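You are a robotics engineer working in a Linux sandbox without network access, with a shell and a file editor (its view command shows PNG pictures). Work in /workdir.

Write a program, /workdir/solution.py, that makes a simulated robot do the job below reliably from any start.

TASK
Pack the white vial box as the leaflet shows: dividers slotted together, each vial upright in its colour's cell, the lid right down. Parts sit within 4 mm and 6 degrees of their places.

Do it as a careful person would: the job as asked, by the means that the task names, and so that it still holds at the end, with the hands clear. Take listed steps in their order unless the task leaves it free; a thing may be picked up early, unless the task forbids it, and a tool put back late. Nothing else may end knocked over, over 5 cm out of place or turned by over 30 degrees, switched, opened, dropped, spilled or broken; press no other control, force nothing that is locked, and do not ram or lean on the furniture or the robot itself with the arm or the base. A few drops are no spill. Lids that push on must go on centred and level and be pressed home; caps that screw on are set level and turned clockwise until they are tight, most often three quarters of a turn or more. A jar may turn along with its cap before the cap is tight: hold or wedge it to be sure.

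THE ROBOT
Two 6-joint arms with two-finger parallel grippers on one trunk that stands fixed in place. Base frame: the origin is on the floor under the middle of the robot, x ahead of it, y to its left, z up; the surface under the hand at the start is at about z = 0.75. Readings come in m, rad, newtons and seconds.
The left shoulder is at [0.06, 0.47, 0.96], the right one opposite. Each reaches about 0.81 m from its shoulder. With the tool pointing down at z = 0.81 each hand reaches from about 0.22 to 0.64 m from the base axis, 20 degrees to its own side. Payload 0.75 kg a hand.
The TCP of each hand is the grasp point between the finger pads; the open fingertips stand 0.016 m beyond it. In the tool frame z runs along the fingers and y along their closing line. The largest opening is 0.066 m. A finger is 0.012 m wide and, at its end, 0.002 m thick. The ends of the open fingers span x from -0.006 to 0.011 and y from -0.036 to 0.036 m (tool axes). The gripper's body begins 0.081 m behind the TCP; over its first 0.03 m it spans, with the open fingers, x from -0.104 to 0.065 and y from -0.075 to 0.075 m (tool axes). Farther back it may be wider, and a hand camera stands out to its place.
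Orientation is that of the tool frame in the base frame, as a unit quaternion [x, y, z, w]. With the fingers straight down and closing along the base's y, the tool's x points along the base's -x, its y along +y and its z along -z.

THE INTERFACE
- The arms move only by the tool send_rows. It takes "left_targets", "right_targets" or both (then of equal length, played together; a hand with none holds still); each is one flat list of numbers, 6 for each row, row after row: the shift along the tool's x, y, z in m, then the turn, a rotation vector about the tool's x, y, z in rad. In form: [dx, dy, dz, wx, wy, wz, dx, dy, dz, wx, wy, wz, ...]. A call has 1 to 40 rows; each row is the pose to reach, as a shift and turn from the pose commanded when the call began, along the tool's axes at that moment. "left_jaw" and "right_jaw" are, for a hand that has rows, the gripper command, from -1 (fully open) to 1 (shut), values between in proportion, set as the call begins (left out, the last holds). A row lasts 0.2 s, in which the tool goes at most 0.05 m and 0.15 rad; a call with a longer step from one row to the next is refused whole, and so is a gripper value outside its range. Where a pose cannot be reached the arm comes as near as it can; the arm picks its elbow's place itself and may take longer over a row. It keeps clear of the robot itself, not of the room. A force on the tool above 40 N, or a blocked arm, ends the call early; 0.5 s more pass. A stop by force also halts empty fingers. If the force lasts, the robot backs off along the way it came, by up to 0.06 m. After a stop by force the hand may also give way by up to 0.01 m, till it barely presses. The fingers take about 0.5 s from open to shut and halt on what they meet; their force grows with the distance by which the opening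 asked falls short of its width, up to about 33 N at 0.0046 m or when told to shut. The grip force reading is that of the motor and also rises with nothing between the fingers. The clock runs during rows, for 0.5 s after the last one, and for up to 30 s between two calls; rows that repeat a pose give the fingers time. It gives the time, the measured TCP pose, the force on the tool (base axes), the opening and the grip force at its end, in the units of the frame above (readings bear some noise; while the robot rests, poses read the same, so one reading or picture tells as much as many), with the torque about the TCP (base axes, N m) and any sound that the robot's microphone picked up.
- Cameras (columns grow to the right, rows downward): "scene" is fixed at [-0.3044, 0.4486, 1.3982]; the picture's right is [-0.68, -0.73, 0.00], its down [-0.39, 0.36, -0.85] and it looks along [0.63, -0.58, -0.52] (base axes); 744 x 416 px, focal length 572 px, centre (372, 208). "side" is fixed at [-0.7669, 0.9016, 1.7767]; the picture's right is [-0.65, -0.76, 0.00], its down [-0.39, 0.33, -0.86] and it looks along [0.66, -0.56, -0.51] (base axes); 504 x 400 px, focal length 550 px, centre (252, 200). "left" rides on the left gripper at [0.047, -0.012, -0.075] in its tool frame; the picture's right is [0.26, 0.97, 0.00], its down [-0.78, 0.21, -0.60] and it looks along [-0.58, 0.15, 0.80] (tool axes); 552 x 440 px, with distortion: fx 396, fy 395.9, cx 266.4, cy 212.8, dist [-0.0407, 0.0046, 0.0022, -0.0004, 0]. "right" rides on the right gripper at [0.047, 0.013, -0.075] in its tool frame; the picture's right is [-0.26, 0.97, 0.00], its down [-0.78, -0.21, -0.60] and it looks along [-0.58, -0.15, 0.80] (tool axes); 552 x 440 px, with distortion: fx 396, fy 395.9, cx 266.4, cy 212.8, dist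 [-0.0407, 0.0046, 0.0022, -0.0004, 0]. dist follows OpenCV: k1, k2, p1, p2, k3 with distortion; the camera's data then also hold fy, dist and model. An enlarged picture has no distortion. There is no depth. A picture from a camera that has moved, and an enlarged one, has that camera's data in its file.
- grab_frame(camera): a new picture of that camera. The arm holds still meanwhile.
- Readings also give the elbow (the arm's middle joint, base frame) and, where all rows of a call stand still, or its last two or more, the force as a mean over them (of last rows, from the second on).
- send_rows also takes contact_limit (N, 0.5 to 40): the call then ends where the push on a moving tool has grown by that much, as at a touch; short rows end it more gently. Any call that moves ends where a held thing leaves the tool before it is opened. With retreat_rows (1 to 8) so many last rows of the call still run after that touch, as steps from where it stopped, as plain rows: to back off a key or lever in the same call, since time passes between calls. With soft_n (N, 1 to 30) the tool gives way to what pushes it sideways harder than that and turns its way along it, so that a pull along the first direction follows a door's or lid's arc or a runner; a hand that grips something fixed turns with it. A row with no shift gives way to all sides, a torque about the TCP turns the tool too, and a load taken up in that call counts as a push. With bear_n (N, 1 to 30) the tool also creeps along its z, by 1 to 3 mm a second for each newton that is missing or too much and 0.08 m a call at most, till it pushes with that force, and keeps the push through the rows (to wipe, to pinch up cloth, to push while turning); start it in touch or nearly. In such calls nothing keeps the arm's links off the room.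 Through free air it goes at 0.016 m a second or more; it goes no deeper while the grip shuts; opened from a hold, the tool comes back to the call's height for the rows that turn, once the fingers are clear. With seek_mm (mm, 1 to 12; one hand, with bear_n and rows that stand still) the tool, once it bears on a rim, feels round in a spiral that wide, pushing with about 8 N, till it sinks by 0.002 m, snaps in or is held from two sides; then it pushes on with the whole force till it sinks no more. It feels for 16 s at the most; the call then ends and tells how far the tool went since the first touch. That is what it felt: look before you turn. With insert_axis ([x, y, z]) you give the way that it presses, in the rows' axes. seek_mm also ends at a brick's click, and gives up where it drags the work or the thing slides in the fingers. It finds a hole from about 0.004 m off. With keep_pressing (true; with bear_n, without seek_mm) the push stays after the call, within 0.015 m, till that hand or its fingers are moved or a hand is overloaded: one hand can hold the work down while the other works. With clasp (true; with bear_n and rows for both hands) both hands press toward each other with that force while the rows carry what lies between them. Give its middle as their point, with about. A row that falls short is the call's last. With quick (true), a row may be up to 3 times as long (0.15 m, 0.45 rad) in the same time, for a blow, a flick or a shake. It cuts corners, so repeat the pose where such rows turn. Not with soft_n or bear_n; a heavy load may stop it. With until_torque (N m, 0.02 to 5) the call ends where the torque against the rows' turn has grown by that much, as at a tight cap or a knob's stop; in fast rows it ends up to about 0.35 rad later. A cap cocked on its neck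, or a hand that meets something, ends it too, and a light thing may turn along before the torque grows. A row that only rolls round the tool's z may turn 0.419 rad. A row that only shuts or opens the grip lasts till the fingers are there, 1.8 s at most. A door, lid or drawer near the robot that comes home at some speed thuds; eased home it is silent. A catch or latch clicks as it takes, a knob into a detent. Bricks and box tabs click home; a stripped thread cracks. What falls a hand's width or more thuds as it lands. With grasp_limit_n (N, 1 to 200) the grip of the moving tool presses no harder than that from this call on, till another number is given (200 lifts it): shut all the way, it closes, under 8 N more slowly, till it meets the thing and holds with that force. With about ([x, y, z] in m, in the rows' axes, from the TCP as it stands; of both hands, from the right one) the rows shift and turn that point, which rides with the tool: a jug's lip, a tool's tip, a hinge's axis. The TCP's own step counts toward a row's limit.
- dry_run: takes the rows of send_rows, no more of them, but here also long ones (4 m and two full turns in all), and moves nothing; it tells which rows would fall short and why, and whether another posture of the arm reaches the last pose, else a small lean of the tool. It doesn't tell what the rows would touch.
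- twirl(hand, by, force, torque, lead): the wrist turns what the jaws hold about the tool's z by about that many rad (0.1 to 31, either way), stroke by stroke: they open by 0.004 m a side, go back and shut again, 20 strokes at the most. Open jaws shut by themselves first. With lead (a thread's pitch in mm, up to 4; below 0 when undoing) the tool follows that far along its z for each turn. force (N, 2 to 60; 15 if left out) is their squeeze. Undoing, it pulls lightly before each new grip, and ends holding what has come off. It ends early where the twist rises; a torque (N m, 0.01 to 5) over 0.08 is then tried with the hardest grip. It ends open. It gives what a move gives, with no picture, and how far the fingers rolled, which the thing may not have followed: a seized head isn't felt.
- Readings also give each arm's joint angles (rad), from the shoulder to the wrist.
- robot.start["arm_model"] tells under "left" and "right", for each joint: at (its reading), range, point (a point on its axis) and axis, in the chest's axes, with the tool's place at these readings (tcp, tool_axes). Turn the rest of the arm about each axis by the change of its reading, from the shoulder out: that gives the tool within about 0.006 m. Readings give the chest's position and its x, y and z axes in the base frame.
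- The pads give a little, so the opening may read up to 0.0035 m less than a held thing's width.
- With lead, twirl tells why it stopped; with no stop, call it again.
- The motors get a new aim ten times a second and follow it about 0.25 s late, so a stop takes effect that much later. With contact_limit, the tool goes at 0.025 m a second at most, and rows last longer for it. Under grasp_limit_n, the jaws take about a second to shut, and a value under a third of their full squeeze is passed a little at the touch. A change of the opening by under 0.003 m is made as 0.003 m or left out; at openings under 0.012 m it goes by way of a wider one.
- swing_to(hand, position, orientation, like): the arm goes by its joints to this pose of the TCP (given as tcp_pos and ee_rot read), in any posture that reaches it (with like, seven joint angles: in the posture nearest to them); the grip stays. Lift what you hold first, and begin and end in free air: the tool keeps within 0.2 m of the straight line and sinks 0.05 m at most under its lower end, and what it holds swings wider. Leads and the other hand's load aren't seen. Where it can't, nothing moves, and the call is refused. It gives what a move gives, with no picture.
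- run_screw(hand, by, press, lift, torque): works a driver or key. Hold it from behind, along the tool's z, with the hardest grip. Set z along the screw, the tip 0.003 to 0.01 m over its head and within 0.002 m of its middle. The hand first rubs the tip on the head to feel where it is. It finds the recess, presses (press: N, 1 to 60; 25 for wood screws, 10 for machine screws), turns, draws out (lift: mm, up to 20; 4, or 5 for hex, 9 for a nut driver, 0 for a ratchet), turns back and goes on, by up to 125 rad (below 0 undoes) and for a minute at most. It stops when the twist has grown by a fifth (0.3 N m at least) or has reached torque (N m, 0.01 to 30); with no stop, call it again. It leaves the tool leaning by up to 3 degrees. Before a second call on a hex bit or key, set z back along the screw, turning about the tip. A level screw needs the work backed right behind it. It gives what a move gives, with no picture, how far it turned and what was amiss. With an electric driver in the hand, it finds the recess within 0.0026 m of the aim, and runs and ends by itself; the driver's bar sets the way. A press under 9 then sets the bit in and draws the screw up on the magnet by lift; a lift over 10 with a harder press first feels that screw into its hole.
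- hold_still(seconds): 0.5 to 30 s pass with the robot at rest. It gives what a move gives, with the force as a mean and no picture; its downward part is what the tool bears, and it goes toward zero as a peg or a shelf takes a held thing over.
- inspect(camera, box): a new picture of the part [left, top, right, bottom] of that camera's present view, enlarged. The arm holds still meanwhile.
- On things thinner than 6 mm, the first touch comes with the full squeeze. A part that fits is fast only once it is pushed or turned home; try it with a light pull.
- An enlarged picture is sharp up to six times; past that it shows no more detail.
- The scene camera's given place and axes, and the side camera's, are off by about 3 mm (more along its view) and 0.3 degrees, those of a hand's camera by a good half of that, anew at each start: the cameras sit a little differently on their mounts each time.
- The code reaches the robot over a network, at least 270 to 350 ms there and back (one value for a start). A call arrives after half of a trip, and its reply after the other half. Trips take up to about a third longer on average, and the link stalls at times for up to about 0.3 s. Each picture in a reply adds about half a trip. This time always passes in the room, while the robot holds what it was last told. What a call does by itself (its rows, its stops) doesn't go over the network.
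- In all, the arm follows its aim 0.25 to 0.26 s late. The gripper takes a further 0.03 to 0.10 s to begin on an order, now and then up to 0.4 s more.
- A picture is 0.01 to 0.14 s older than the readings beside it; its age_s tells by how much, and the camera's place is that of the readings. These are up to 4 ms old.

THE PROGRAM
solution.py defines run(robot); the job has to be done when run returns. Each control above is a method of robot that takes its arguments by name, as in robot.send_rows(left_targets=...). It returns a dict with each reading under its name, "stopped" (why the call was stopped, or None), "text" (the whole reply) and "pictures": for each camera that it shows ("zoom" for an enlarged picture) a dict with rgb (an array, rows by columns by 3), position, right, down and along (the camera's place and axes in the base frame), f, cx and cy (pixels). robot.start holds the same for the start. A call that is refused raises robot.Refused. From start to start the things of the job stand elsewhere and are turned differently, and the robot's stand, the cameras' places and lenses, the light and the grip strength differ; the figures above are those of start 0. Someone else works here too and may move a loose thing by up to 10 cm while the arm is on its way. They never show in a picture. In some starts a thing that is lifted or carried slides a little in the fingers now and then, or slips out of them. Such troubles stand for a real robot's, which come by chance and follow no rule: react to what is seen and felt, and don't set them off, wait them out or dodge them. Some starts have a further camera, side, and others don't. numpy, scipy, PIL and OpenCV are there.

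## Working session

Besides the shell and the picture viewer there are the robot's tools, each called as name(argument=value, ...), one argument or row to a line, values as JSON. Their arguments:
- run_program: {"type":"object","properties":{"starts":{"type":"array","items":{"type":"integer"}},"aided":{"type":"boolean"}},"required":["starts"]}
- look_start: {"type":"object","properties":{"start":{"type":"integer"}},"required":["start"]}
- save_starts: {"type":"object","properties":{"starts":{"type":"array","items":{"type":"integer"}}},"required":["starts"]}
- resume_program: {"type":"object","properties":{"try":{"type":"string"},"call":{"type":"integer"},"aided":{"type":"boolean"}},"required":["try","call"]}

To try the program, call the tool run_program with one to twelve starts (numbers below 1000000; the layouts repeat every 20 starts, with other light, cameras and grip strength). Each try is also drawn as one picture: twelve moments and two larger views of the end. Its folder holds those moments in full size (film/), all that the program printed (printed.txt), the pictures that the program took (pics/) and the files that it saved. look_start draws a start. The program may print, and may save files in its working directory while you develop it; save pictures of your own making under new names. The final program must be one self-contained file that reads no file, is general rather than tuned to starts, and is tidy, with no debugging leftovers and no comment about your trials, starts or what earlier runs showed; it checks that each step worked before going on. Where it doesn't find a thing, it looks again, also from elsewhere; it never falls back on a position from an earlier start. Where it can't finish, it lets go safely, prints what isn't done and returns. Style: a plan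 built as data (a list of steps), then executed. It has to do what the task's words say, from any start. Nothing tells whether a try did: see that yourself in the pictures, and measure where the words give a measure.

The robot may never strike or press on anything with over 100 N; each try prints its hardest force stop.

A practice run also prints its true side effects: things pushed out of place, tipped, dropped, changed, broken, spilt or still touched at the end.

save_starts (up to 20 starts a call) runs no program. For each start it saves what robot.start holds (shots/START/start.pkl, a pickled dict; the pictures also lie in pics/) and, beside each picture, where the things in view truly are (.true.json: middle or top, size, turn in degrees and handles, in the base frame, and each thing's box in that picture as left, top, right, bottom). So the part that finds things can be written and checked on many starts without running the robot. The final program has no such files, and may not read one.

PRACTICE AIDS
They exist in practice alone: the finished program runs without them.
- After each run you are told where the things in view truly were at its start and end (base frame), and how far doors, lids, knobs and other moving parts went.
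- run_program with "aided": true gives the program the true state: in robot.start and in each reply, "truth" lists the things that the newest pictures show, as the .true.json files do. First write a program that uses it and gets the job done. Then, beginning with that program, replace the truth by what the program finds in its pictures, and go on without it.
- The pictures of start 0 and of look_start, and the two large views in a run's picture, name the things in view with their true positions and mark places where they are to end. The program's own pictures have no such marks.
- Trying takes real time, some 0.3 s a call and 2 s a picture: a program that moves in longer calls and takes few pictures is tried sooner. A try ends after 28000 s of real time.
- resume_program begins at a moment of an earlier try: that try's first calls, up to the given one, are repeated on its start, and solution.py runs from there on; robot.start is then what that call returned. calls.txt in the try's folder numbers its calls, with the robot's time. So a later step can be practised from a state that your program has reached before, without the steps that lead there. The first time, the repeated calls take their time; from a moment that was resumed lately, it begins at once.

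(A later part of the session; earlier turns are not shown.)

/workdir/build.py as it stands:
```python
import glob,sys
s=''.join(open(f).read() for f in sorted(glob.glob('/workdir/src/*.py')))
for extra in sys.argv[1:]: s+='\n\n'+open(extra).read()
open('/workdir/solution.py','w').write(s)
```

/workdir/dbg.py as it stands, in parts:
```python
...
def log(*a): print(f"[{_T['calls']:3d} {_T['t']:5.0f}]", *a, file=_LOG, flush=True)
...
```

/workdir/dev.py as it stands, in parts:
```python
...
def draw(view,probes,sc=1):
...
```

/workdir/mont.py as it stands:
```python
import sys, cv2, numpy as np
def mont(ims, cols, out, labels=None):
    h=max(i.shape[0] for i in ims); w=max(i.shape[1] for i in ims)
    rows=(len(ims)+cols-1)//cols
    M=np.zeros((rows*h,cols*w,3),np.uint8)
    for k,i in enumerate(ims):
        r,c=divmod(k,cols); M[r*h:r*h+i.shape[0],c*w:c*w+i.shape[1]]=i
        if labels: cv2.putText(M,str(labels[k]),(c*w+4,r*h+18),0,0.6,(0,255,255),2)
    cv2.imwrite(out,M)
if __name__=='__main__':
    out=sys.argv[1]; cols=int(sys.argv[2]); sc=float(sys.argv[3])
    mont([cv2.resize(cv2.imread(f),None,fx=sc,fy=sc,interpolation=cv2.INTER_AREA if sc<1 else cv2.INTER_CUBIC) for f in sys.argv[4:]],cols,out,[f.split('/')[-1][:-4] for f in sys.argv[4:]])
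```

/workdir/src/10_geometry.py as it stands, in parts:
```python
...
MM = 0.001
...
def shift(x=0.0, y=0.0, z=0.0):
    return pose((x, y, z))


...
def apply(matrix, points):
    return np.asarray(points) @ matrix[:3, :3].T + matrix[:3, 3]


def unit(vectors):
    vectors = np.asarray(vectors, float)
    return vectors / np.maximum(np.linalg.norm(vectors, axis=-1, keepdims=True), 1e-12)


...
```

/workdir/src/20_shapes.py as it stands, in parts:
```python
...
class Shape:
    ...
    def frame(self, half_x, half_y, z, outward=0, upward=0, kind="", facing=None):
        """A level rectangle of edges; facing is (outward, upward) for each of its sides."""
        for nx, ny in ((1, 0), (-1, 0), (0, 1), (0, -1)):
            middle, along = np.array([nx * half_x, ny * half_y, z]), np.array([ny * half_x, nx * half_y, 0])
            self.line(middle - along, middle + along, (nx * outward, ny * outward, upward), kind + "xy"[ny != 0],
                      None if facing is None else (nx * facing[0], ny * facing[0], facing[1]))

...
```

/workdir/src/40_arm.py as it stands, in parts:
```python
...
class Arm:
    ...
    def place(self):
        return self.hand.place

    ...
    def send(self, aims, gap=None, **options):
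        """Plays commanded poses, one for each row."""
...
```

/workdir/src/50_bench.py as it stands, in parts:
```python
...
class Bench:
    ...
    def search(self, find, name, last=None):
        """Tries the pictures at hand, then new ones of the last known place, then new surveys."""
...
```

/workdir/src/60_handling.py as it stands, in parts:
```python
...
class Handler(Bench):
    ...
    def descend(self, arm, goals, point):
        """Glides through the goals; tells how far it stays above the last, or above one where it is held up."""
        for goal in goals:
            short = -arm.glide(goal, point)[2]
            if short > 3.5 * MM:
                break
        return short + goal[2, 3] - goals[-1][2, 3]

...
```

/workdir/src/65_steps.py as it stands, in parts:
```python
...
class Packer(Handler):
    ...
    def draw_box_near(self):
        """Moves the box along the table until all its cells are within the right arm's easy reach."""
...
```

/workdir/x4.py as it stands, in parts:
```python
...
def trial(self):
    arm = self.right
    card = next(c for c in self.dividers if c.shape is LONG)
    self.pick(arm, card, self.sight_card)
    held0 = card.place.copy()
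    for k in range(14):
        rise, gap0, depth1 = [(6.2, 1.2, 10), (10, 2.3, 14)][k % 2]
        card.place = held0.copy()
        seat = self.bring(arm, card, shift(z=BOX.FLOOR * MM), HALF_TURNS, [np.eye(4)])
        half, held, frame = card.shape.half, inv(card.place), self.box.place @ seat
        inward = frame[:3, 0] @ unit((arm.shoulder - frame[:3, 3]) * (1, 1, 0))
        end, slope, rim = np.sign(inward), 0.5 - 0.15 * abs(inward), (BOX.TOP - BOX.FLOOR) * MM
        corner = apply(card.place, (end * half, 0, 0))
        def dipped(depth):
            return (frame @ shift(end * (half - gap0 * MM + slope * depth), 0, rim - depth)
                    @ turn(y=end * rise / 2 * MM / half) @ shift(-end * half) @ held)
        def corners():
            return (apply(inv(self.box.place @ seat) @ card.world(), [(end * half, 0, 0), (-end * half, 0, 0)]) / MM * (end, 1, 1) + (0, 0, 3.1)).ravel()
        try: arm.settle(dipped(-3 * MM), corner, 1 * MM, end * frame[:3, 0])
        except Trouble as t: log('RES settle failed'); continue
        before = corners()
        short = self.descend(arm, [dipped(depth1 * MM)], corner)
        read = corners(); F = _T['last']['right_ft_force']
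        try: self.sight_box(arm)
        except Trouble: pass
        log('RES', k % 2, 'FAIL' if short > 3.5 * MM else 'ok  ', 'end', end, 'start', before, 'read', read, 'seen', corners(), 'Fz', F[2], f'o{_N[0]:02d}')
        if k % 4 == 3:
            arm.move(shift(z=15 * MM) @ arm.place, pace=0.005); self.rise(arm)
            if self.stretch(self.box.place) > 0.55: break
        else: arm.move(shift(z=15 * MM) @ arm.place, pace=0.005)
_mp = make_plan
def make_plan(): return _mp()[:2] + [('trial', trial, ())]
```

run_program(
  starts=[2,3,11,6],
)

```text
start 2: the program ran to its end; ended at 303 s after 175 calls; force stops 0; side effects: keep long is still touched; picture: runs/027_start2/film.png
truly, at the start (base frame, m): white vial box middle [0.371, -0.168, 0.778], turned -75.0 degrees; long card divider middle [0.322, -0.368, 0.78], turned -93.0 degrees; short card divider middle [0.26, -0.319, 0.78], turned -93.0 degrees; short card divider middle [0.257, -0.385, 0.78], turned -93.0 degrees; short card divider middle [0.254, -0.451, 0.78], turned -93.0 degrees; white box lid middle [0.431, -0.38, 0.78], turned -105.0 degrees; red sealed vial middle [0.372, 0.115, 0.793], turned -90.0 degrees; red sealed vial middle [0.308, 0.065, 0.793], turned -90.0 degrees; yellow sealed vial middle [0.308, 0.165, 0.793], turned -90.0 degrees; yellow sealed vial middle [0.355, -0.023, 0.789], turned 152.0 degrees; green sealed vial middle [0.216, -0.067, 0.789], turned 136.0 degrees; green sealed vial middle [0.372, 0.165, 0.793], turned -90.0 degrees; blue sealed vial middle [0.372, 0.065, 0.793], turned -90.0 degrees; blue sealed vial middle [0.308, 0.115, 0.793], turned -90.0 degrees; headspace cap middle [0.555, -0.36, 0.821], turned -90.0 degrees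; headspace cap middle [0.563, -0.412, 0.821], turned -90.0 degrees
truly, at the end (base frame, m): white vial box middle [0.405, -0.229, 0.778], turned -78.0 degrees; long card divider middle [0.404, -0.231, 0.838], turned -71.0 degrees; short card divider middle [0.261, -0.32, 0.78], turned -93.0 degrees; short card divider middle [0.257, -0.386, 0.78], turned -93.0 degrees; short card divider middle [0.254, -0.451, 0.78], turned -93.0 degrees; white box lid middle [0.431, -0.38, 0.78], turned -105.0 degrees; red sealed vial middle [0.372, 0.115, 0.793], turned -90.0 degrees; red sealed vial middle [0.308, 0.065, 0.793], turned -90.0 degrees; yellow sealed vial middle [0.308, 0.165, 0.793], turned -90.0 degrees; yellow sealed vial middle [0.355, -0.023, 0.789], turned 152.0 degrees; green sealed vial middle [0.216, -0.067, 0.789], turned 136.0 degrees; green sealed vial middle [0.372, 0.165, 0.793], turned -90.0 degrees; blue sealed vial middle [0.372, 0.065, 0.793], turned -90.0 degrees; blue sealed vial middle [0.308, 0.115, 0.793], turned -90.0 degrees; vial cap middle [0.554, -0.243, 0.782], turned -90.0 degrees; vial cap middle [0.554, -0.3, 0.782], turned -90.0 degrees
The box is packed.

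start 3: the program ran to its end; ended at 299 s after 190 calls; force stops 0; side effects: keep long is still touched; picture: runs/027_start3/film.png
truly, at the start (base frame, m): white vial box middle [0.366, -0.039, 0.778], turned -94.0 degrees; long card divider middle [0.315, -0.268, 0.78], turned -96.0 degrees; short card divider middle [0.254, -0.216, 0.78], turned -96.0 degrees; short card divider middle [0.248, -0.281, 0.78], turned -96.0 degrees; short card divider middle [0.242, -0.347, 0.78], turned -96.0 degrees; white box lid middle [0.49, -0.211, 0.775], turned 91.0 degrees; red sealed vial middle [0.372, 0.215, 0.793], turned -90.0 degrees; red sealed vial middle [0.308, 0.165, 0.793], turned -90.0 degrees; yellow sealed vial middle [0.308, 0.265, 0.793], turned -90.0 degrees; yellow sealed vial middle [0.28, 0.029, 0.789], turned -179.0 degrees; green sealed vial middle [0.236, 0.064, 0.789], turned -6.0 degrees; green sealed vial middle [0.324, 0.372, 0.789], turned 143.0 degrees; blue sealed vial middle [0.372, 0.165, 0.793], turned -90.0 degrees; blue sealed vial middle [0.308, 0.215, 0.793], turned -90.0 degrees; vial stand middle [0.34, 0.19, 0.761], turned -90.0 degrees; vial box leaflet middle [0.58, 0.23, 0.883], turned -94.0 degrees
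truly, at the end (base frame, m): white vial box middle [0.363, -0.137, 0.778], turned -96.0 degrees; long card divider middle [0.367, -0.143, 0.834], turned -95.0 degrees; short card divider middle [0.254, -0.218, 0.78], turned -96.0 degrees; short card divider middle [0.248, -0.284, 0.78], turned -96.0 degrees; short card divider middle [0.241, -0.35, 0.78], turned -96.0 degrees; white box lid middle [0.49, -0.211, 0.775], turned 91.0 degrees; red sealed vial middle [0.372, 0.215, 0.793], turned -90.0 degrees; red sealed vial middle [0.308, 0.165, 0.793], turned -90.0 degrees; yellow sealed vial middle [0.308, 0.265, 0.793], turned -90.0 degrees; yellow sealed vial middle [0.28, 0.029, 0.789], turned -179.0 degrees; green sealed vial middle [0.236, 0.064, 0.789], turned -6.0 degrees; green sealed vial middle [0.324, 0.372, 0.789], turned 143.0 degrees; blue sealed vial middle [0.372, 0.165, 0.793], turned -90.0 degrees; blue sealed vial middle [0.308, 0.215, 0.793], turned -90.0 degrees; divider holder middle [0.322, -0.291, 0.759], turned -96.0 degrees; vial cap middle [0.554, -0.2, 0.782], turned -90.0 degrees
The box is packed.

start 11: the program ran to its end; ended at 105 s after 43 calls; force stops 0; side effects: none; picture: runs/027_start11/film.png
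truly, at the start (base frame, m): white vial box middle [0.471, -0.011, 0.778], turned -96.0 degrees; long card divider middle [0.414, -0.227, 0.78], turned -98.0 degrees; short card divider middle [0.357, -0.172, 0.78], turned -98.0 degrees; short card divider middle [0.347, -0.237, 0.78], turned -98.0 degrees; short card divider middle [0.338, -0.302, 0.78], turned -98.0 degrees; white box lid middle [0.547, -0.18, 0.779], turned 35.0 degrees; red sealed vial middle [0.472, 0.265, 0.793], turned -90.0 degrees; red sealed vial middle [0.408, 0.215, 0.793], turned -90.0 degrees; yellow sealed vial middle [0.408, 0.315, 0.793], turned -90.0 degrees; yellow sealed vial middle [0.472, 0.165, 0.793], turned -90.0 degrees; green sealed vial middle [0.436, 0.124, 0.789], turned -113.0 degrees; green sealed vial middle [0.475, 0.44, 0.789], turned 3.0 degrees; blue sealed vial middle [0.472, 0.215, 0.793], turned -90.0 degrees; blue sealed vial middle [0.408, 0.265, 0.793], turned -90.0 degrees; divider holder middle [0.421, -0.248, 0.759], turned -98.0 degrees; vial stand middle [0.44, 0.24, 0.761], turned -90.0 degrees
truly, at the end (base frame, m): white vial box middle [0.375, 0.011, 0.778], turned -108.0 degrees; long card divider middle [0.414, -0.227, 0.78], turned -98.0 degrees; short card divider middle [0.357, -0.172, 0.78], turned -98.0 degrees; short card divider middle [0.347, -0.237, 0.78], turned -98.0 degrees; short card divider middle [0.338, -0.302, 0.78], turned -98.0 degrees; white box lid middle [0.547, -0.18, 0.779], turned 35.0 degrees; red sealed vial middle [0.472, 0.265, 0.793], turned -90.0 degrees; red sealed vial middle [0.408, 0.215, 0.793], turned -90.0 degrees; yellow sealed vial middle [0.408, 0.315, 0.793], turned -90.0 degrees; yellow sealed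 vial middle [0.472, 0.165, 0.793], turned -90.0 degrees; green sealed vial middle [0.436, 0.124, 0.789], turned -113.0 degrees; green sealed vial middle [0.475, 0.44, 0.789], turned 3.0 degrees; blue sealed vial middle [0.472, 0.215, 0.793], turned -90.0 degrees; blue sealed vial middle [0.408, 0.265, 0.793], turned -90.0 degrees; vial cap middle [0.654, -0.05, 0.782], turned -90.0 degrees; vial cap middle [0.654, -0.093, 0.782], turned -90.0 degrees
draw the box near: the box is not where it was
draw the box near: the box is not where it was
draw the box near: the box is not where it was
draw the box near: the box is not where it was
Not done: draw the box near, trial

start 6: the program ran to its end; ended at 278 s after 187 calls; force stops 0; side effects: keep long is still touched; picture: runs/027_start6/film.png
truly, at the start (base frame, m): white vial box middle [0.419, -0.115, 0.778], turned -74.0 degrees; long card divider middle [0.381, -0.316, 0.78], turned -86.0 degrees; short card divider middle [0.313, -0.274, 0.78], turned -86.0 degrees; short card divider middle [0.318, -0.34, 0.78], turned -86.0 degrees; short card divider middle [0.322, -0.406, 0.78], turned -86.0 degrees; white box lid middle [0.509, -0.371, 0.78], turned -20.0 degrees; red sealed vial middle [0.422, 0.165, 0.793], turned -90.0 degrees; red sealed vial middle [0.358, 0.115, 0.793], turned -90.0 degrees; yellow sealed vial middle [0.358, 0.215, 0.793], turned -90.0 degrees; yellow sealed vial middle [0.422, 0.065, 0.793], turned -90.0 degrees; green sealed vial middle [0.402, -0.007, 0.789], turned 9.0 degrees; green sealed vial middle [0.285, 0.196, 0.789], turned -177.0 degrees; blue sealed vial middle [0.422, 0.115, 0.793], turned -90.0 degrees; blue sealed vial middle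 [0.358, 0.165, 0.793], turned -90.0 degrees; vial stand middle [0.39, 0.14, 0.761], turned -90.0 degrees; divider holder middle [0.392, -0.335, 0.759], turned -86.0 degrees
truly, at the end (base frame, m): white vial box middle [0.427, -0.155, 0.778], turned -70.0 degrees; long card divider middle [0.433, -0.155, 0.842], turned -69.0 degrees; short card divider middle [0.313, -0.275, 0.78], turned -86.0 degrees; short card divider middle [0.318, -0.34, 0.78], turned -86.0 degrees; short card divider middle [0.322, -0.406, 0.78], turned -86.0 degrees; white box lid middle [0.509, -0.371, 0.78], turned -20.0 degrees; red sealed vial middle [0.422, 0.165, 0.793], turned -90.0 degrees; red sealed vial middle [0.358, 0.115, 0.793], turned -90.0 degrees; yellow sealed vial middle [0.358, 0.215, 0.793], turned -90.0 degrees; yellow sealed vial middle [0.422, 0.065, 0.793], turned -90.0 degrees; green sealed vial middle [0.402, -0.007, 0.789], turned 9.0 degrees; green sealed vial middle [0.285, 0.196, 0.789], turned -177.0 degrees; blue sealed vial middle [0.422, 0.115, 0.793], turned -90.0 degrees; blue sealed vial middle [0.358, 0.165, 0.793], turned -90.0 degrees; vial cap middle [0.604, -0.251, 0.782], turned -90.0 degrees; divider holder middle [0.392, -0.335, 0.759], turned -86.0 degrees
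The box is packed.
```

```bash
cd /workdir && for s in 2 3 6; do echo "## $s"; grep RES runs/027_start$s/log.txt | cut -c17- | sed 's/  */ /g'; done; sed -n 28,42p runs/027_start11/calls.txt | tr '\n' ';'
```

```text
## 2
0 ok end -1.0 start [ 50.2 -0.2 58.9 -54.6 -0.6 65.1] read [ 54.9 1.2 46.9 -49.9 0.6 53.2] seen [ 52.3 -0.4 46.6 -52.5 -1.1 52.3] Fz 2.4 o03
1 FAIL end -1.0 start [ 48.8 -0.8 59.8 -55.7 -0.7 69.6] read [ 51.8 -2.8 51.7 -52.6 -2.5 62.7] seen [ 52.2 -4.8 52.9 -52.3 -4.6 63.6] Fz 17.8 o05
0 ok end -1.0 start [ 50.8 -0.6 59.4 -54.1 -1.2 65.1] read [ 54.3 -1.6 47.3 -50.5 -2.1 53.4] seen [ 49.7 -3.9 46.6 -55.1 -4.2 53.6] Fz 3.8 o07
1 ok end -1.0 start [ 49.2 0.2 60.1 -55.4 0.2 69.6] read [ 54.5 0.2 42.5 -50. 0. 52.8] seen [ 49.4 -1.1 41.9 -55. -2. 53.6] Fz 2.8 o09
0 ok end -1.0 start [ 50. 0.6 59.2 -54.9 0.4 65.2] read [ 55. -0.6 45.9 -49.8 -1. 52.3] seen [ 50.2 -3. 45.3 -54.6 -2.6 53. ] Fz 4.1 o11
1 ok end -1.0 start [ 48.5 0.1 59.5 -56. -0.2 69.4] read [ 55.7 0.1 42.7 -48.8 -0.1 52.6] seen [ 51.9 -0.4 41.4 -52.5 -1.9 52.8] Fz 2.2 o13
0 ok end -1.0 start [ 50.3 0.3 59.7 -54.5 0.1 65.6] read [ 53.6 0.5 45.9 -51.2 0.1 52.2] seen [ 50.2 -2.5 45.4 -54.6 -2.2 52.4] Fz 3.4 o15
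1 ok end -1.0 start [ 49.2 0.9 59.4 -55.4 0.1 69. ] read [ 56.7 -0.4 41.7 -47.9 -1. 51.3] seen [ 52.8 -0.4 41.5 -51.7 -2.5 51.6] Fz 2.8 o17
0 ok end -1.0 start [ 50. -0.1 59. -54.8 -0.8 64.8] read [ 54.2 -0.6 47.2 -50.7 -1.1 53.1] seen [ 53.3 -3.3 46.6 -51.5 -3.3 53.4] Fz 4.6 o19
1 ok end -1.0 start [ 49. 0.7 58.3 -55.6 0.1 67.9] read [ 55.6 -0.4 43.3 -49. -1.1 53.1] seen [ 52.8 -2.6 42.6 -51.7 -2.9 52.9] Fz 2.9 o21
0 ok end -1.0 start [ 49.8 0.1 59.7 -55. -0.1 65.8] read [ 55.9 -0.5 46.8 -48.9 -0.8 52.9] seen [ 54. -0.3 46.6 -50.8 -2.5 52.9] Fz 2.6 o23
1 ok end -1.0 start [ 49.1 0.6 59.7 -55.5 -0.1 69.3] read [ 56.2 -0.1 40.6 -48.4 -0.7 50.3] seen [ 55.7 -0.4 40.2 -48.9 -2.1 49.5] Fz 1.9 o25
0 ok end -1.0 start [ 50.6 -0.4 58.1 -54.2 -0.3 64. ] read [ 55.8 0.1 46.2 -49. -0.2 52. ] seen [ 56.6 -0.2 45.8 -48.3 -1.6 51.4] Fz 2.6 o27
1 ok end -1.0 start [ 49.2 0.3 59.1 -55.4 -0.1 69. ] read [ 55.7 -0.9 42. -48.8 -1.4 51.8] seen [ 54.2 -1.4 41.4 -50.1 -3.2 53.4] Fz 2.2 o29
## 3
0 ok end -1.0 start [ 50.5 0.6 59.9 -54.3 0.4 66.4] read [ 54.5 0.3 45.4 -50.3 0.6 52.1] seen [ 52.7 -0.3 45.5 -52.1 -0.5 51.2] Fz 2.1 o05
1 ok end -1.0 start [ 48.9 0.2 59. -55.5 0.9 69.4] read [ 55.4 0.1 42.1 -49.1 1. 52.7] seen [ 51.9 -0.3 42. -52.6 -0.4 51.7] Fz 1.9 o07
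0 ok end -1.0 start [ 49.5 0.3 58.4 -55.3 0.7 65. ] read [ 54.4 0.6 46. -50.4 1.3 52.7] seen [ 52.8 -0.4 45.9 -52.1 -0.3 51.5] Fz 2.3 o09
1 ok end -1.0 start [ 49.6 0.8 59.7 -54.9 1.3 70.5] read [ 55.2 0.6 42.4 -49.3 0.8 52.3] seen [ 51.9 0.2 41.7 -52.7 0.2 50.8] Fz 2.2 o11
0 ok end -1.0 start [ 49.3 0.1 59.1 -55.5 0.1 65.5] read [ 55.3 0.6 46.3 -49.5 0.5 52.9] seen [ 52.6 -0.2 46.4 -52.3 -0.4 52. ] Fz 3.1 o13
1 ok end -1.0 start [ 49.6 0.8 59.4 -54.9 1.6 69.6] read [ 54.2 0.8 43.1 -50.3 1.2 53.5] seen [ 52.1 0.2 43.4 -52.5 -0.4 52.7] Fz 2.4 o15
0 ok end -1.0 start [ 50. 0.6 59.3 -54.8 1. 65.5] read [ 54.3 0.1 46.4 -50.5 0.7 52.6] seen [ 52.7 -0.1 45.8 -52.2 -0.1 50.7] Fz 2.0 o17
1 ok end -1.0 start [ 49. 0.6 58.4 -55.5 0.7 68.8] read [ 55. 0.6 42.4 -49.4 1.1 52.8] seen [ 51.7 -0.3 42. -52.8 -0.4 51.8] Fz 3.6 o19
0 ok end -1.0 start [ 49.4 -0.6 59.2 -55.3 -0.1 66. ] read [ 53.3 0.6 48. -51.4 1.2 55.2] seen [ 52.6 -0.3 47.6 -52.2 1. 53.7] Fz 2.9 o21
1 ok end -1.0 start [ 48.2 -0.3 59.6 -56.3 -0.5 69.8] read [ 53.8 0.6 42.6 -50.7 1.4 53.1] seen [ 52.2 -0.3 41.6 -52. 7.1 52.2] Fz 3.3 o23
0 FAIL end -1.0 start [ 49.9 0.4 58.9 -54.9 0.8 65.6] read [ 47.5 -1.3 53.4 -57.2 -0.6 62.2] seen [ 49.1 -3.1 54.4 -55.6 -2.3 62.5] Fz 17.7 o25
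1 FAIL end -1.0 start [ 48.6 0.2 59.1 -55.9 0.7 69.3] read [ 48.2 -1.4 53.7 -56.1 -0.7 66.1] seen [ 49.3 -3.2 54.8 -55. -2.5 66.6] Fz 17.7 o27
0 FAIL end -1.0 start [ 50. -0.1 59.4 -54.8 -0.1 66.1] read [ 50.9 -1.2 53.7 -53.9 -0.7 61.5] seen [ 51.5 -3. 54.7 -53.3 -2.6 61.3] Fz 15.6 o29
1 FAIL end -1.0 start [ 49.3 -0.2 59. -55.3 -0. 68.8] read [ 48.4 -1.7 52.5 -55.9 -1.2 64.3] seen [ 49.6 -3.5 53.4 -54.8 -3.2 64.6] Fz 18.2 o31
## 6
0 FAIL end -1.0 start [ 50.7 -0.3 58.6 -54.1 -0.2 64.8] read [ 52.7 -2. 52. -52.1 -1.6 58.8] seen [ 50.6 -3.5 51.9 -54. -3.6 61.2] Fz 13.3 o05
1 ok end -1.0 start [ 48.9 0.5 58.5 -55.6 0.8 68.7] read [ 52.7 -1.1 44.5 -51.7 -0.4 55.6] seen [ 49.1 -3.2 44.4 -55.2 -2.2 55.9] Fz 6.0 o07
0 ok end -1.0 start [ 49.6 0.7 59.2 -55.3 1.3 64.9] read [ 55.4 0.2 45.3 -49.4 0.9 51.2] seen [ 52.3 -0.4 45.5 -52.5 -1.5 51.4] Fz 2.6 o09
1 ok end -1.0 start [ 49.7 0.3 59.6 -54.8 0.9 69.6] read [ 55.1 0.9 41.3 -49.4 1.4 51.3] seen [ 50.1 -0.3 41.5 -54.5 0.1 51.2] Fz 2.4 o11
0 FAIL end -1.0 start [ 49.3 0.1 58.3 -55.5 0.5 64. ] read [ 52.2 -1.8 52.6 -52.5 -0.9 59.1] seen [ 51.3 -3.7 53.1 -53.5 -3.2 60.5] Fz 13.0 o13
1 FAIL end -1.0 start [ 48.6 -0.5 59.5 -56. 0.1 69.2] read [ 51.3 -3.5 52.3 -53.1 -2.7 63.1] seen [ 50.3 -5.4 54.1 -54.2 -4.8 64.2] Fz 15.6 o15
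0 FAIL end -1.0 start [ 50.1 -0.8 58.7 -54.7 -0.5 64.8] read [ 51.8 -2.1 52.6 -53. -1.3 59.3] seen [ 50.5 -3.6 53. -54.2 -3.3 61.1] Fz 13.6 o17
1 ok end -1.0 start [ 48.5 0.2 58.5 -56.1 0.8 68.4] read [ 55.5 1.3 42.9 -49. 2.1 53. ] seen [ 52.1 0.2 43.5 -52.6 0.1 51.8] Fz 2.5 o19
0 FAIL end -1.0 start [ 49.7 0.6 59.2 -55.1 1. 65. ] read [ 52.2 -1.3 52.8 -52.6 -0.7 59. ] seen [ 51. -3.2 53.3 -53.8 -3. 59.6] Fz 12.0 o21
1 ok end -1.0 start [ 48.7 0.9 58.4 -55.8 1. 68.3] read [ 56.6 -0.9 42.2 -48. -0.7 52.4] seen [ 52.2 -0.3 42.6 -52.4 -0.3 51.4] Fz 2.6 o23
0 FAIL end -1.0 start [ 50.7 -0. 58.7 -54.1 0.4 64.8] read [ 51.5 -2.7 54.5 -53.3 -2. 61.2] seen [ 51. -4. 55.3 -53.8 -3.9 62.1] Fz 13.0 o25
1 FAIL end -1.0 start [ 49. 1. 59.6 -55.5 1.1 69.6] read [ 49.9 -2.4 54.1 -54.5 -1.5 65.1] seen [ 48.9 -3.6 55. -55.5 -3.6 66.6] Fz 18.4 o27
0 FAIL end -1.0 start [ 50.1 -0.8 59.9 -54.7 -0.6 66.1] read [ 52.4 -1.2 52.8 -52.4 -0.5 59.4] seen [ 52.9 -3.1 54.4 -52. -2.7 59.3] Fz 14.1 o29
1 FAIL end -1.0 start [ 48.5 0.7 59.1 -56. 0.7 69.1] read [ 51.6 -2.2 53.1 -52.8 -1.5 64. ] seen [ 52. -4.2 55.3 -52.7 -3.3 63.1] Fz 16.3 o31
28 62.6 s inspect;29 67.2 s swing_to;30 67.7 s inspect;31 71.5 s swing_to;32 71.9 s inspect;33 75.8 s swing_to;34 76.1 s inspect;35 91.9 s send_rows;36 95.5 s send_rows;37 95.9 s inspect;38 98.3 s send_rows;39 98.7 s inspect;40 101.2 s send_rows;41 101.6 s inspect;42 104.0 s send_rows;
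```

```bash
cd /workdir
python3 - <<'E'
s=open('/workdir/x4.py').read()
s=s.replace("for k in range(14):","for k in range(24):").replace("rise, gap0, depth1 = [(6.2, 1.2, 10), (10, 2.3, 14)][k % 2]","rise, gap0, depth1 = 9, 1.8, 12")
s=s.replace("        short = self.descend(arm, [dipped(depth1 * MM)], corner)\n","""        goal = dipped(depth1 * MM); way = apply(goal, corner) - apply(arm.place, corner); v = k % 4; a0 = arm.aim
        inn = unit((arm.shoulder - frame[:3, 3]) * (1, 1, 0))
        if v == 0: arm.send([shift(*way) @ a0] * 2)
        if v == 1: arm.send([shift(*way * j / 12) @ a0 for j in range(1, 13)])
        if v == 2: self.descend(arm, [dipped(d * MM) for d in (1.5, 6, depth1)], corner)
        if v == 3: arm.send([shift(*way * j / 4 + inn * b * MM) @ a0 for j, b in ((1, 2.5), (2, 2.5), (3, 1.2), (4, 0))])
        short = -(apply(goal, corner) - apply(arm.place, corner))[2]
""").replace("log('RES', k % 2,","log('RES', k % 4,")
s=s.replace("""    arm = self.right
    card =""","""    arm = self.right
    card =""")
s=s.replace("def make_plan(): return _mp()[:2] + [('trial', trial, ())]","""def draw(self):
    try: Packer.draw_box_near(self)
    except Trouble:
        self.search(self.find_box, 'box', self.box); log('refound', self.box.place[:3, 3] * 1000); raise
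def make_plan(): return _mp()[:1] + [('draw', draw, ()), ('trial', trial, ())]""")
open('/workdir/x4.py','w').write(s)
E
python3 build.py dbg.py x4.py
```

```text
(no output)
```

run_program(
  starts=[2,3,11,6],
)

```text
start 2: the program ran to its end; ended at 468 s after 294 calls; force stops 0; side effects: keep long is still touched; picture: runs/028_start2/film.png
truly, at the start (base frame, m): white vial box middle [0.371, -0.168, 0.778], turned -75.0 degrees; long card divider middle [0.322, -0.368, 0.78], turned -93.0 degrees; short card divider middle [0.26, -0.319, 0.78], turned -93.0 degrees; short card divider middle [0.257, -0.385, 0.78], turned -93.0 degrees; short card divider middle [0.254, -0.451, 0.78], turned -93.0 degrees; white box lid middle [0.431, -0.38, 0.78], turned -105.0 degrees; red sealed vial middle [0.372, 0.115, 0.793], turned -90.0 degrees; red sealed vial middle [0.308, 0.065, 0.793], turned -90.0 degrees; yellow sealed vial middle [0.308, 0.165, 0.793], turned -90.0 degrees; yellow sealed vial middle [0.355, -0.023, 0.789], turned 152.0 degrees; green sealed vial middle [0.216, -0.067, 0.789], turned 136.0 degrees; green sealed vial middle [0.372, 0.165, 0.793], turned -90.0 degrees; blue sealed vial middle [0.372, 0.065, 0.793], turned -90.0 degrees; blue sealed vial middle [0.308, 0.115, 0.793], turned -90.0 degrees; headspace cap middle [0.555, -0.36, 0.821], turned -90.0 degrees; headspace cap middle [0.563, -0.412, 0.821], turned -90.0 degrees
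truly, at the end (base frame, m): white vial box middle [0.455, -0.239, 0.778], turned -94.0 degrees; long card divider middle [0.453, -0.242, 0.878], turned -93.0 degrees; short card divider middle [0.261, -0.32, 0.78], turned -93.0 degrees; short card divider middle [0.258, -0.386, 0.78], turned -93.0 degrees; short card divider middle [0.254, -0.452, 0.78], turned -93.0 degrees; white box lid middle [0.432, -0.382, 0.78], turned -105.0 degrees; red sealed vial middle [0.372, 0.115, 0.793], turned -90.0 degrees; red sealed vial middle [0.308, 0.065, 0.793], turned -90.0 degrees; yellow sealed vial middle [0.308, 0.165, 0.793], turned -90.0 degrees; yellow sealed vial middle [0.355, -0.023, 0.789], turned 152.0 degrees; green sealed vial middle [0.216, -0.067, 0.789], turned 136.0 degrees; green sealed vial middle [0.372, 0.165, 0.793], turned -90.0 degrees; blue sealed vial middle [0.372, 0.065, 0.793], turned -90.0 degrees; blue sealed vial middle [0.308, 0.115, 0.793], turned -90.0 degrees; vial cap middle [0.554, -0.3, 0.782], turned -90.0 degrees; vial cap middle [0.554, -0.243, 0.782], turned -90.0 degrees
The box is packed.

start 3: the program ran to its end; ended at 429 s after 294 calls; force stops 0; side effects: keep long is still touched; picture: runs/028_start3/film.png
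truly, at the start (base frame, m): white vial box middle [0.366, -0.039, 0.778], turned -94.0 degrees; long card divider middle [0.315, -0.268, 0.78], turned -96.0 degrees; short card divider middle [0.254, -0.216, 0.78], turned -96.0 degrees; short card divider middle [0.248, -0.281, 0.78], turned -96.0 degrees; short card divider middle [0.242, -0.347, 0.78], turned -96.0 degrees; white box lid middle [0.49, -0.211, 0.775], turned 91.0 degrees; red sealed vial middle [0.372, 0.215, 0.793], turned -90.0 degrees; red sealed vial middle [0.308, 0.165, 0.793], turned -90.0 degrees; yellow sealed vial middle [0.308, 0.265, 0.793], turned -90.0 degrees; yellow sealed vial middle [0.28, 0.029, 0.789], turned -179.0 degrees; green sealed vial middle [0.236, 0.064, 0.789], turned -6.0 degrees; green sealed vial middle [0.324, 0.372, 0.789], turned 143.0 degrees; blue sealed vial middle [0.372, 0.165, 0.793], turned -90.0 degrees; blue sealed vial middle [0.308, 0.215, 0.793], turned -90.0 degrees; vial stand middle [0.34, 0.19, 0.761], turned -90.0 degrees; vial box leaflet middle [0.58, 0.23, 0.883], turned -94.0 degrees
truly, at the end (base frame, m): white vial box middle [0.356, -0.129, 0.778], turned -89.0 degrees; long card divider middle [0.36, -0.143, 0.858], turned -88.0 degrees; short card divider middle [0.255, -0.215, 0.78], turned -96.0 degrees; short card divider middle [0.248, -0.281, 0.78], turned -96.0 degrees; short card divider middle [0.242, -0.347, 0.78], turned -96.0 degrees; white box lid middle [0.49, -0.211, 0.775], turned 91.0 degrees; red sealed vial middle [0.372, 0.215, 0.793], turned -90.0 degrees; red sealed vial middle [0.308, 0.165, 0.793], turned -90.0 degrees; yellow sealed vial middle [0.308, 0.265, 0.793], turned -90.0 degrees; yellow sealed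 vial middle [0.28, 0.029, 0.789], turned -179.0 degrees; green sealed vial middle [0.236, 0.064, 0.789], turned -6.0 degrees; green sealed vial middle [0.324, 0.372, 0.789], turned 143.0 degrees; blue sealed vial middle [0.372, 0.165, 0.793], turned -90.0 degrees; blue sealed vial middle [0.308, 0.215, 0.793], turned -90.0 degrees; divider holder middle [0.323, -0.288, 0.759], turned -96.0 degrees; headspace cap middle [0.555, -0.26, 0.821], turned -90.0 degrees
The box is packed.

start 11: the program ran to its end; ended at 553 s after 346 calls; force stops 0; side effects: keep long is still touched; picture: runs/028_start11/film.png
truly, at the start (base frame, m): white vial box middle [0.471, -0.011, 0.778], turned -96.0 degrees; long card divider middle [0.414, -0.227, 0.78], turned -98.0 degrees; short card divider middle [0.357, -0.172, 0.78], turned -98.0 degrees; short card divider middle [0.347, -0.237, 0.78], turned -98.0 degrees; short card divider middle [0.338, -0.302, 0.78], turned -98.0 degrees; white box lid middle [0.547, -0.18, 0.779], turned 35.0 degrees; red sealed vial middle [0.472, 0.265, 0.793], turned -90.0 degrees; red sealed vial middle [0.408, 0.215, 0.793], turned -90.0 degrees; yellow sealed vial middle [0.408, 0.315, 0.793], turned -90.0 degrees; yellow sealed vial middle [0.472, 0.165, 0.793], turned -90.0 degrees; green sealed vial middle [0.436, 0.124, 0.789], turned -113.0 degrees; green sealed vial middle [0.475, 0.44, 0.789], turned 3.0 degrees; blue sealed vial middle [0.472, 0.215, 0.793], turned -90.0 degrees; blue sealed vial middle [0.408, 0.265, 0.793], turned -90.0 degrees; divider holder middle [0.421, -0.248, 0.759], turned -98.0 degrees; vial stand middle [0.44, 0.24, 0.761], turned -90.0 degrees
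truly, at the end (base frame, m): white vial box middle [0.294, -0.091, 0.778], turned -91.0 degrees; long card divider middle [0.298, -0.093, 0.878], turned 89.0 degrees; short card divider middle [0.356, -0.172, 0.78], turned -98.0 degrees; short card divider middle [0.346, -0.237, 0.78], turned -98.0 degrees; short card divider middle [0.337, -0.302, 0.78], turned -98.0 degrees; white box lid middle [0.547, -0.18, 0.779], turned 35.0 degrees; red sealed vial middle [0.472, 0.265, 0.793], turned -90.0 degrees; red sealed vial middle [0.408, 0.215, 0.793], turned -90.0 degrees; yellow sealed vial middle [0.408, 0.315, 0.793], turned -90.0 degrees; yellow sealed vial middle [0.472, 0.165, 0.793], turned -90.0 degrees; green sealed vial middle [0.436, 0.124, 0.789], turned -113.0 degrees; green sealed vial middle [0.475, 0.44, 0.789], turned 3.0 degrees; blue sealed vial middle [0.472, 0.215, 0.793], turned -90.0 degrees; blue sealed vial middle [0.408, 0.265, 0.793], turned -90.0 degrees; divider holder middle [0.421, -0.248, 0.759], turned -98.0 degrees; vial stand middle [0.44, 0.24, 0.761], turned -90.0 degrees
The box is packed.

start 6: the program ran to its end; ended at 285 s after 189 calls; force stops 0; side effects: none; picture: runs/028_start6/film.png
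truly, at the start (base frame, m): white vial box middle [0.419, -0.115, 0.778], turned -74.0 degrees; long card divider middle [0.381, -0.316, 0.78], turned -86.0 degrees; short card divider middle [0.313, -0.274, 0.78], turned -86.0 degrees; short card divider middle [0.318, -0.34, 0.78], turned -86.0 degrees; short card divider middle [0.322, -0.406, 0.78], turned -86.0 degrees; white box lid middle [0.509, -0.371, 0.78], turned -20.0 degrees; red sealed vial middle [0.422, 0.165, 0.793], turned -90.0 degrees; red sealed vial middle [0.358, 0.115, 0.793], turned -90.0 degrees; yellow sealed vial middle [0.358, 0.215, 0.793], turned -90.0 degrees; yellow sealed vial middle [0.422, 0.065, 0.793], turned -90.0 degrees; green sealed vial middle [0.402, -0.007, 0.789], turned 9.0 degrees; green sealed vial middle [0.285, 0.196, 0.789], turned -177.0 degrees; blue sealed vial middle [0.422, 0.115, 0.793], turned -90.0 degrees; blue sealed vial middle [0.358, 0.165, 0.793], turned -90.0 degrees; vial stand middle [0.39, 0.14, 0.761], turned -90.0 degrees; divider holder middle [0.392, -0.335, 0.759], turned -86.0 degrees
truly, at the end (base frame, m): white vial box middle [0.434, -0.174, 0.778], turned -85.0 degrees; long card divider middle [0.419, -0.172, 0.796], turned -57.0 degrees; short card divider middle [0.313, -0.275, 0.78], turned -86.0 degrees; short card divider middle [0.317, -0.341, 0.78], turned -86.0 degrees; short card divider middle [0.322, -0.407, 0.78], turned -86.0 degrees; white box lid middle [0.509, -0.371, 0.78], turned -20.0 degrees; red sealed vial middle [0.422, 0.165, 0.793], turned -90.0 degrees; red sealed vial middle [0.358, 0.115, 0.793], turned -90.0 degrees; yellow sealed vial middle [0.358, 0.215, 0.793], turned -90.0 degrees; yellow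 sealed vial middle [0.422, 0.065, 0.793], turned -90.0 degrees; green sealed vial middle [0.402, -0.007, 0.789], turned 9.0 degrees; green sealed vial middle [0.285, 0.196, 0.789], turned -177.0 degrees; blue sealed vial middle [0.422, 0.115, 0.793], turned -90.0 degrees; blue sealed vial middle [0.358, 0.165, 0.793], turned -90.0 degrees; divider holder middle [0.392, -0.335, 0.759], turned -86.0 degrees; vial cap middle [0.604, -0.251, 0.782], turned -90.0 degrees
trial: the box is not where it was
trial: the divider is not where it was
trial: the divider is not where it was
trial: the divider is not where it was
Not done: trial
```

```bash
cd /workdir && for s in 2 3 6 11; do echo "## $s"; grep -E "refound|PRINT" runs/028_start$s/log.txt; grep RES runs/028_start$s/log.txt | cut -c17- | sed 's/  */ /g; s/\[ /[/g' | sort -s -k1,1 | awk '{print $1,$2,$6,$7,"|",$13,$14,$15"|",$20,$21,$22,$23,$24,$27}'; done
```

```text
## 2
[294   468] PRINT The box is packed.
0 FAIL [49.4 -0.9 | [50.9 -2. 52.9| [51.2 -3.6 53.6 -53.4 -3.5 14.8
0 FAIL [49.7 -0.5 | [50.6 -3. 53.2| [50.5 -4.3 53.4 -53.9 -5.2 18.4
0 ok [50.2 -0.5 | [55.3 1. 43.8| [52.3 0.4 43.8 -52.4 -0.3 1.3
0 FAIL [49.5 -0. | [51.2 -3.2 53.6| [52.3 -4.8 54. -52.2 -4.7 17.2
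0 ok [49.4 0.4 | [56.2 1.4 43.3| [52.1 0.3 43.4 -52.6 -0. 2.1
0 FAIL [49.5 -0.1 | [50.7 -1.9 53.| [50.7 -3.4 53. -53.7 -3.4 14.5
1 FAIL [49.7 -0.3 | [51.8 -2.5 53.4| [52.3 -4.3 53.7 -52.1 -4.6 16.6
1 FAIL [49.3 -0.6 | read [51.7 -2.4| ] seen [50.7 -4. 53.1 65.6]
1 ok [50.1 0.5 | [55. -0.6 44.5| [52.3 -0.3 44.5 -52.4 -0.7 2.2
1 FAIL [49.3 0.5 | [51.4 -2.7 53.3| [51.2 -3.5 53.5 -53.2 -3.6 15.1
1 ok [49.4 0.6 | [54.5 -0.9 45.1| [52.2 -0.4 45. -52.5 1.5 2.7
1 ok [49.9 0.4 | [54.1 0.3 44.1| [51. 1.1 44.2 -53.6 4.4 Fz
2 FAIL [49.3 0. | [51. -1. 53.7| [52.3 -2.7 53.2 -52.2 -3.6 10.9
2 FAIL [49.1 0.9 | [51.4 -1. 53.9| [52.8 -2.5 53.5 -51.7 -2.8 9.9
2 ok [49.3 -0.2 | [56. -0.3 44.| [52.3 -0.2 44.1 -52.4 -0.3 2.2
2 ok [50. -0.6 | [54.5 -1.2 46.1| seen [52.4 -0.3 45.7 -52.2 ]
2 ok [49.4 0.3 | [53.2 -1.3 46.| [52.2 -0.4 45.6 -52.3 3.1 Fz
2 FAIL [49.7 0.3 | [51.6 -2.9 52.7| [52. -5. 53.8 -52.5 -5.2 18.4
3 ok [49.9 -0.6 | [55.4 1.2 44.6| [52.3 -0.3 44.6 -52.4 -0.4 1.6
3 ok [49.1 -0.4 | [55.8 0.1 44.4| [52.4 -0.3 44.4 -52.3 -0.4 1.7
3 ok [49.8 -0.2 | [56. 0.5 43.4| [52.2 0.2 42.9 -52.5 0.2 2.0
3 ok [49.8 -0.4 | [55.4 0.7 43.7| [52.1 -0.3 43.5 -52.6 -0.5 2.5
3 ok [49.6 0.8 | [54. 0.2 44.1| [52. -0.3 44.1 -52.2 8.9 2.1
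3 ok [49.7 -0.9 | [53.1 1.5 45.5| [53. -0.4 44.8 -51.6 0.1 2.6
## 3
[294   429] PRINT The box is packed.
0 ok [49.1 0.1 | [55.6 -0. 43.9| [51.6 -0.2 43.4 -53. -0.4 2.4
0 ok [49.1 0.7 | [55. 1.6 43.7| [52.1 -0.2 44.2 -52.6 0.2 2.2
0 FAIL [49.3 0.7 | [47.7 -1.6 54.4| [49.5 -3.3 56.8 -55.1 -2.4 18.6
0 FAIL [49.4 -0.1 | [49.2 -1.8 54.8| seen [50.3 -3.7 55.7 -54.1 Fz
0 FAIL [50. -0.2 | [48.6 -2.5 54.7| [49.9 -4.3 55.4 -54.5 -3.4 19.7
0 FAIL [49.5 -0.5 | [48.3 -2.6 55.9| [49.4 -4.1 56.4 -55. -3.6 18.7
1 ok [50.1 0.6 | read [55.3 1.2| seen [51.6 -0. 44.4 -53.1 Fz
1 FAIL [49.9 0.6 | [47.4 -2.5 55.| [49.3 -4.1 57.2 -55.4 -3.5 17.1
1 FAIL [49.9 0.5 | read [48.5 -3.| seen [49.7 -4.5 56.5 -54.9 ]
1 FAIL [49.5 -0.2 | [48.7 -1.9 55.4| [49.7 -3.8 56.2 -54.7 -2.9 17.0
1 FAIL [48.9 -0.8 | [48.5 -2.4 55.1| [49.5 -4.4 56.1 -55. -3.8 16.1
1 FAIL [49.7 0.4 | [46.9 -2.6 55.1| [47.6 -4.5 56.2 -56.9 -3.7 16.5
2 ok [49.4 -0.4 | [54.9 0.8 43.5| [51.8 0.5 44.1 -52.9 0.4 Fz
2 FAIL [48.8 -0.3 | [49.6 -1.5 55.6| [51.1 -3.7 57.7 -53.6 -2.9 14.1
2 FAIL [49.1 0.2 | [49.9 -1.4 55.4| [51. -3.1 56.6 -53.6 -2.7 14.5
2 FAIL [50.3 -0.3 | [49.8 -1.7 55.8| [50.7 -3.6 56.8 -53.8 -3.2 16.2
2 FAIL [49.4 -0.5 | [48.8 -1.3 55.8| [49.9 -3.1 56.1 -54.5 -2.5 16.4
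2 FAIL [49.2 0.9 | read [48.9 -1.| seen [50. -2.8 56.5 -54.6 Fz
3 ok [49.6 0.6 | [55.5 -0.7 44.3| seen [51.9 -0.3 44.5 -52.8 Fz
3 FAIL [50.2 0. | [50. -1.5 55.3| [50.7 -3.5 58.2 -54. -3.1 18.0
3 FAIL [50.1 -0.6 | [50.2 -2.1 55.2| [51.7 -4. 56.7 -52.9 -3.2 18.6
3 FAIL [49.8 -0.9 | [49.3 -2.4 55.7| [51.1 -4.3 56.3 -53.4 -3.8 19.0
3 FAIL [49.8 0.3 | [48.5 -2.2 55.7| [49.1 -4.2 56.5 -55.4 -3.8 Fz
3 FAIL [49.7 0.7 | [48.3 -1.5 55.5| [48.9 -3.4 56.4 -55.6 -2.8 18.8
## 6
[181   276] PRINT trial: the box is not where it was
[183   278] PRINT trial: the divider is not where it was
[186   281] PRINT trial: the divider is not where it was
[189   284] PRINT trial: the divider is not where it was
[189   284] PRINT Not done: trial
0 ok [48.8 -0.6 | read [52.3 -0.2| seen [49.4 -2.2 45.6 -55.1 Fz
0 ok [49.9 -0.8 | [54.3 0.1 44.6| [49.3 -2. 44.8 -55.3 -0.9 4.1
0 ok [49.2 -0.4 | [54.5 0.2 44.6| [49.2 -2.1 44.6 -55.3 2.4 5.2
1 ok [49.7 1.1 | read [53. 0.1| seen [49.5 -1.9 45.8 -55. Fz
1 ok [48.5 -0.4 | read [56.7 0.7| seen [51.8 0.1 43.7 -52.8 Fz
1 FAIL [49.5 -0.6 | read [52.5 -2.8| seen [51.2 -4. 51.9 -53.2 Fz
2 ok [49.7 -0. | read [53.3 -0.7| seen [49.2 -2.7 44. -55.3 Fz
2 ok [48.9 -0.3 | [55.1 0.1 44.9| [51.9 -0.1 44.8 -52.7 -1.3 2.9
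2 ok [50.2 0.2 | [57.9 0.8 41.7| seen [53.9 0.5 40.9 -50.6 Fz
3 ok [49.4 0.1 | [55. 0.2 43.4| [51.9 -0.3 43.3 -52.8 -0.8 Fz
3 ok [49.4 0.8 | [55.6 1.9 42.9| [51.8 -0.4 43. -52.9 -0.4 2.8
## 11
[346   553] PRINT The box is packed.
0 ok [50.2 0.8 | [55.2 0.1 44.7| [52. -0.4 44.5 -52.5 -0.1 2.5
0 ok [48.5 0.3 | [51.6 -0.2 47.| seen [50.1 -0.3 45.8 -54.2 Fz
0 ok [50.3 0.3 | [55. 1.1 44.9| [52.3 0.1 44.6 -52.4 0.8 3.0
0 ok [50.4 1.1 | [54.6 0.6 44.| seen [52.2 -0.3 43.4 -52.4 Fz
0 ok [49.4 1. | [54.1 0.2 45.5| [52.3 -0.3 45.3 -52.3 -0.2 2.4
0 ok [49. -0.1 | [52.3 -0.7 47.| [49.6 -1.8 46.3 -54.8 -1.3 5.7
1 ok [49.8 -1. | [54.9 1.2 44.6| [52.3 0.4 44. -52.3 0.9 2.4
1 ok [49.6 0.6 | [54.7 0.3 44.5| [52.2 -0. 44.5 -52.4 -0. 2.7
1 ok [50. -0. | [54.5 0.2 45.| [52.2 -0.3 44.8 -52.4 -0.6 2.9
1 ok [49.8 0.4 | [53.5 0.6 45.6| [52.3 -0.3 45.2 -52.3 0.1 2.7
1 ok [50.5 0. | [53.5 0.8 44.5| [52.2 -0.3 44.4 -52.4 0.5 1.8
1 ok [49.3 0.8 | [54.6 0.6 45.3| [52.2 -0.3 44.7 -52.4 -0.2 Fz
2 ok [50.3 0.1 | [55.6 0.2 43.2| [52.2 0.1 42.8 -52.4 0.2 3.0
2 ok [50.6 -0.2 | [55.3 -0.1 43.4| [52.2 0. 43.2 -52.5 -0.2 2.2
2 ok [49.7 -0.4 | [54.8 1.3 44.3| [52.2 0.2 43.9 -52.4 1. 1.9
2 ok [50.1 -0.4 | [56.1 1.3 43.8| [52.1 -0.1 43.5 -52.5 -0. 2.0
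2 ok [49.1 -0.1 | [53.8 0.3 46.5| [52.2 -0.3 46.4 -52.4 0.2 3.0
2 ok [49. 0.3 | [53.9 0.6 44.9| seen [52.2 -0.3 44.6 -52.4 Fz
3 ok [49.1 0.7 | [54.5 1.4 44.6| seen [52.3 0. 44.4 -52.3 Fz
3 ok [49.6 -0.6 | [55.1 0.4 44.| seen [52.2 -0.3 44.1 -52.4 Fz
3 ok [49.7 0.3 | read [53.9 1.| seen [52.2 -0.1 44.2 -52.4 Fz
3 ok [49.8 1.2 | [54.3 0.7 43.7| [52.1 -0.3 43.3 -52.5 -0. 2.4
3 ok [49.7 -0.1 | [53. 0.7 43.7| [51.8 -0.3 43.1 -52.8 0. 3.3
3 ok [49.6 0.5 | [54.7 0.7 44.9| [52.2 -0.3 44.7 -52.4 -0.3 2.7
```

```bash
cd /workdir && grep -E "RES|HELD" runs/028_start3/log.txt | cut -c1-130 | sed 's/  */ /g' | awk '/RES/{print $3,$4,$5,$6,$NF; next} {print "   ", $0}' | sed -n 12,32p; python3 mont.py v/a.png 4 0.7 runs/028_start3/o{12,14,15,16,17,20,30,50}.jpg;  ls runs/028_start6/o*.jpg | tail -8
```

```text
RES 3 ok end 51.9
    [105 187] long HELD [-1. 0. -0.1 -0.1 0.8 0. ] sup 0.44 n 35 sd [0.7 0.2 1. 0.2 0.9 0.3]
    [110 193] long HELD [-0.2 0. -0. -0.1 0.9 0. ] sup 0.52 n 26 sd [0.8 0.2 1. 0.2 1. 0.3]
RES 0 ok end 52.1
    [114 198] long HELD [-0.2 0. -0. 0. 0.1 0. ] sup 0.28 n 34 sd [0.8 0.2 1. 0.2 0.9 0.3]
    [119 206] long HELD [-0.4 -0. -0. -0.4 1.3 0.1] sup 0.38 n 33 sd [0.9 0.2 1. 0.3 1.1 0.3]
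RES 1 FAIL end 49.3
    [123 211] long HELD [-0.3 -0. 0.1 0. 0.3 0.1] sup 0.15 n 34 sd [0.9 0.2 1. 0.3 1. 0.3]
    [129 218] long HELD [-0.1 -0. 0.1 -0.4 1.3 0.1] sup 0.25 n 32 sd [0.9 0.2 1. 0.3 1.1 0.3]
RES 2 FAIL end 51.1
    [133 223] long HELD [-0.3 -0.1 0.1 -0. 0.5 0.1] sup 0.17 n 34 sd [0.9 0.2 1. 0.3 1. 0.3]
    [141 234] long HELD [ 0.6 -0. 0.1 -0.2 1.6 0.1] sup 0.49 n 33 sd [0.9 0.2 1. 0.2 0.8 0.3]
RES 3 FAIL end 50.7
    [145 239] long HELD [-0.2 -0. 0.1 0.1 0.2 0.1] sup 0.13 n 34 sd [1. 0.2 1. 0.3 1.1 0.3]
    [150 245] long HELD [-0.4 -0. -0. -0.6 1.3 0.1] sup 0.37 n 33 sd [0.9 0.2 1. 0.3 1. 0.3]
RES 0 FAIL end 49.5
    [154 250] long HELD [-0.2 -0.1 0.1 0.1 0.3 0.1] sup 0.12 n 34 sd [0.9 0.2 1. 0.3 1. 0.3]
    [159 258] long HELD [ 0.1 0. 0. -0.2 0.6 -0. ] sup 0.18 n 32 sd [0.9 0.2 1. 0.3 1.1 0.3]
RES 1 FAIL end 49.7
    [163 263] long HELD [-0. -0. 0.1 0.1 0.2 0.1] sup 0.11 n 34 sd [1. 0.2 1. 0.3 1. 0.3]
    [169 270] long HELD [-0.1 -0. 0.1 -0. 0.5 0.1] sup 0.13 n 33 sd [1. 0.2 1. 0.3 1.1 0.3]
runs/028_start6/o22.jpg
runs/028_start6/o23.jpg
runs/028_start6/o24.jpg
runs/028_start6/o25.jpg
runs/028_start6/o26.jpg
runs/028_start6/o27.jpg
runs/028_start6/o28.jpg
runs/028_start6/o29.jpg
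```

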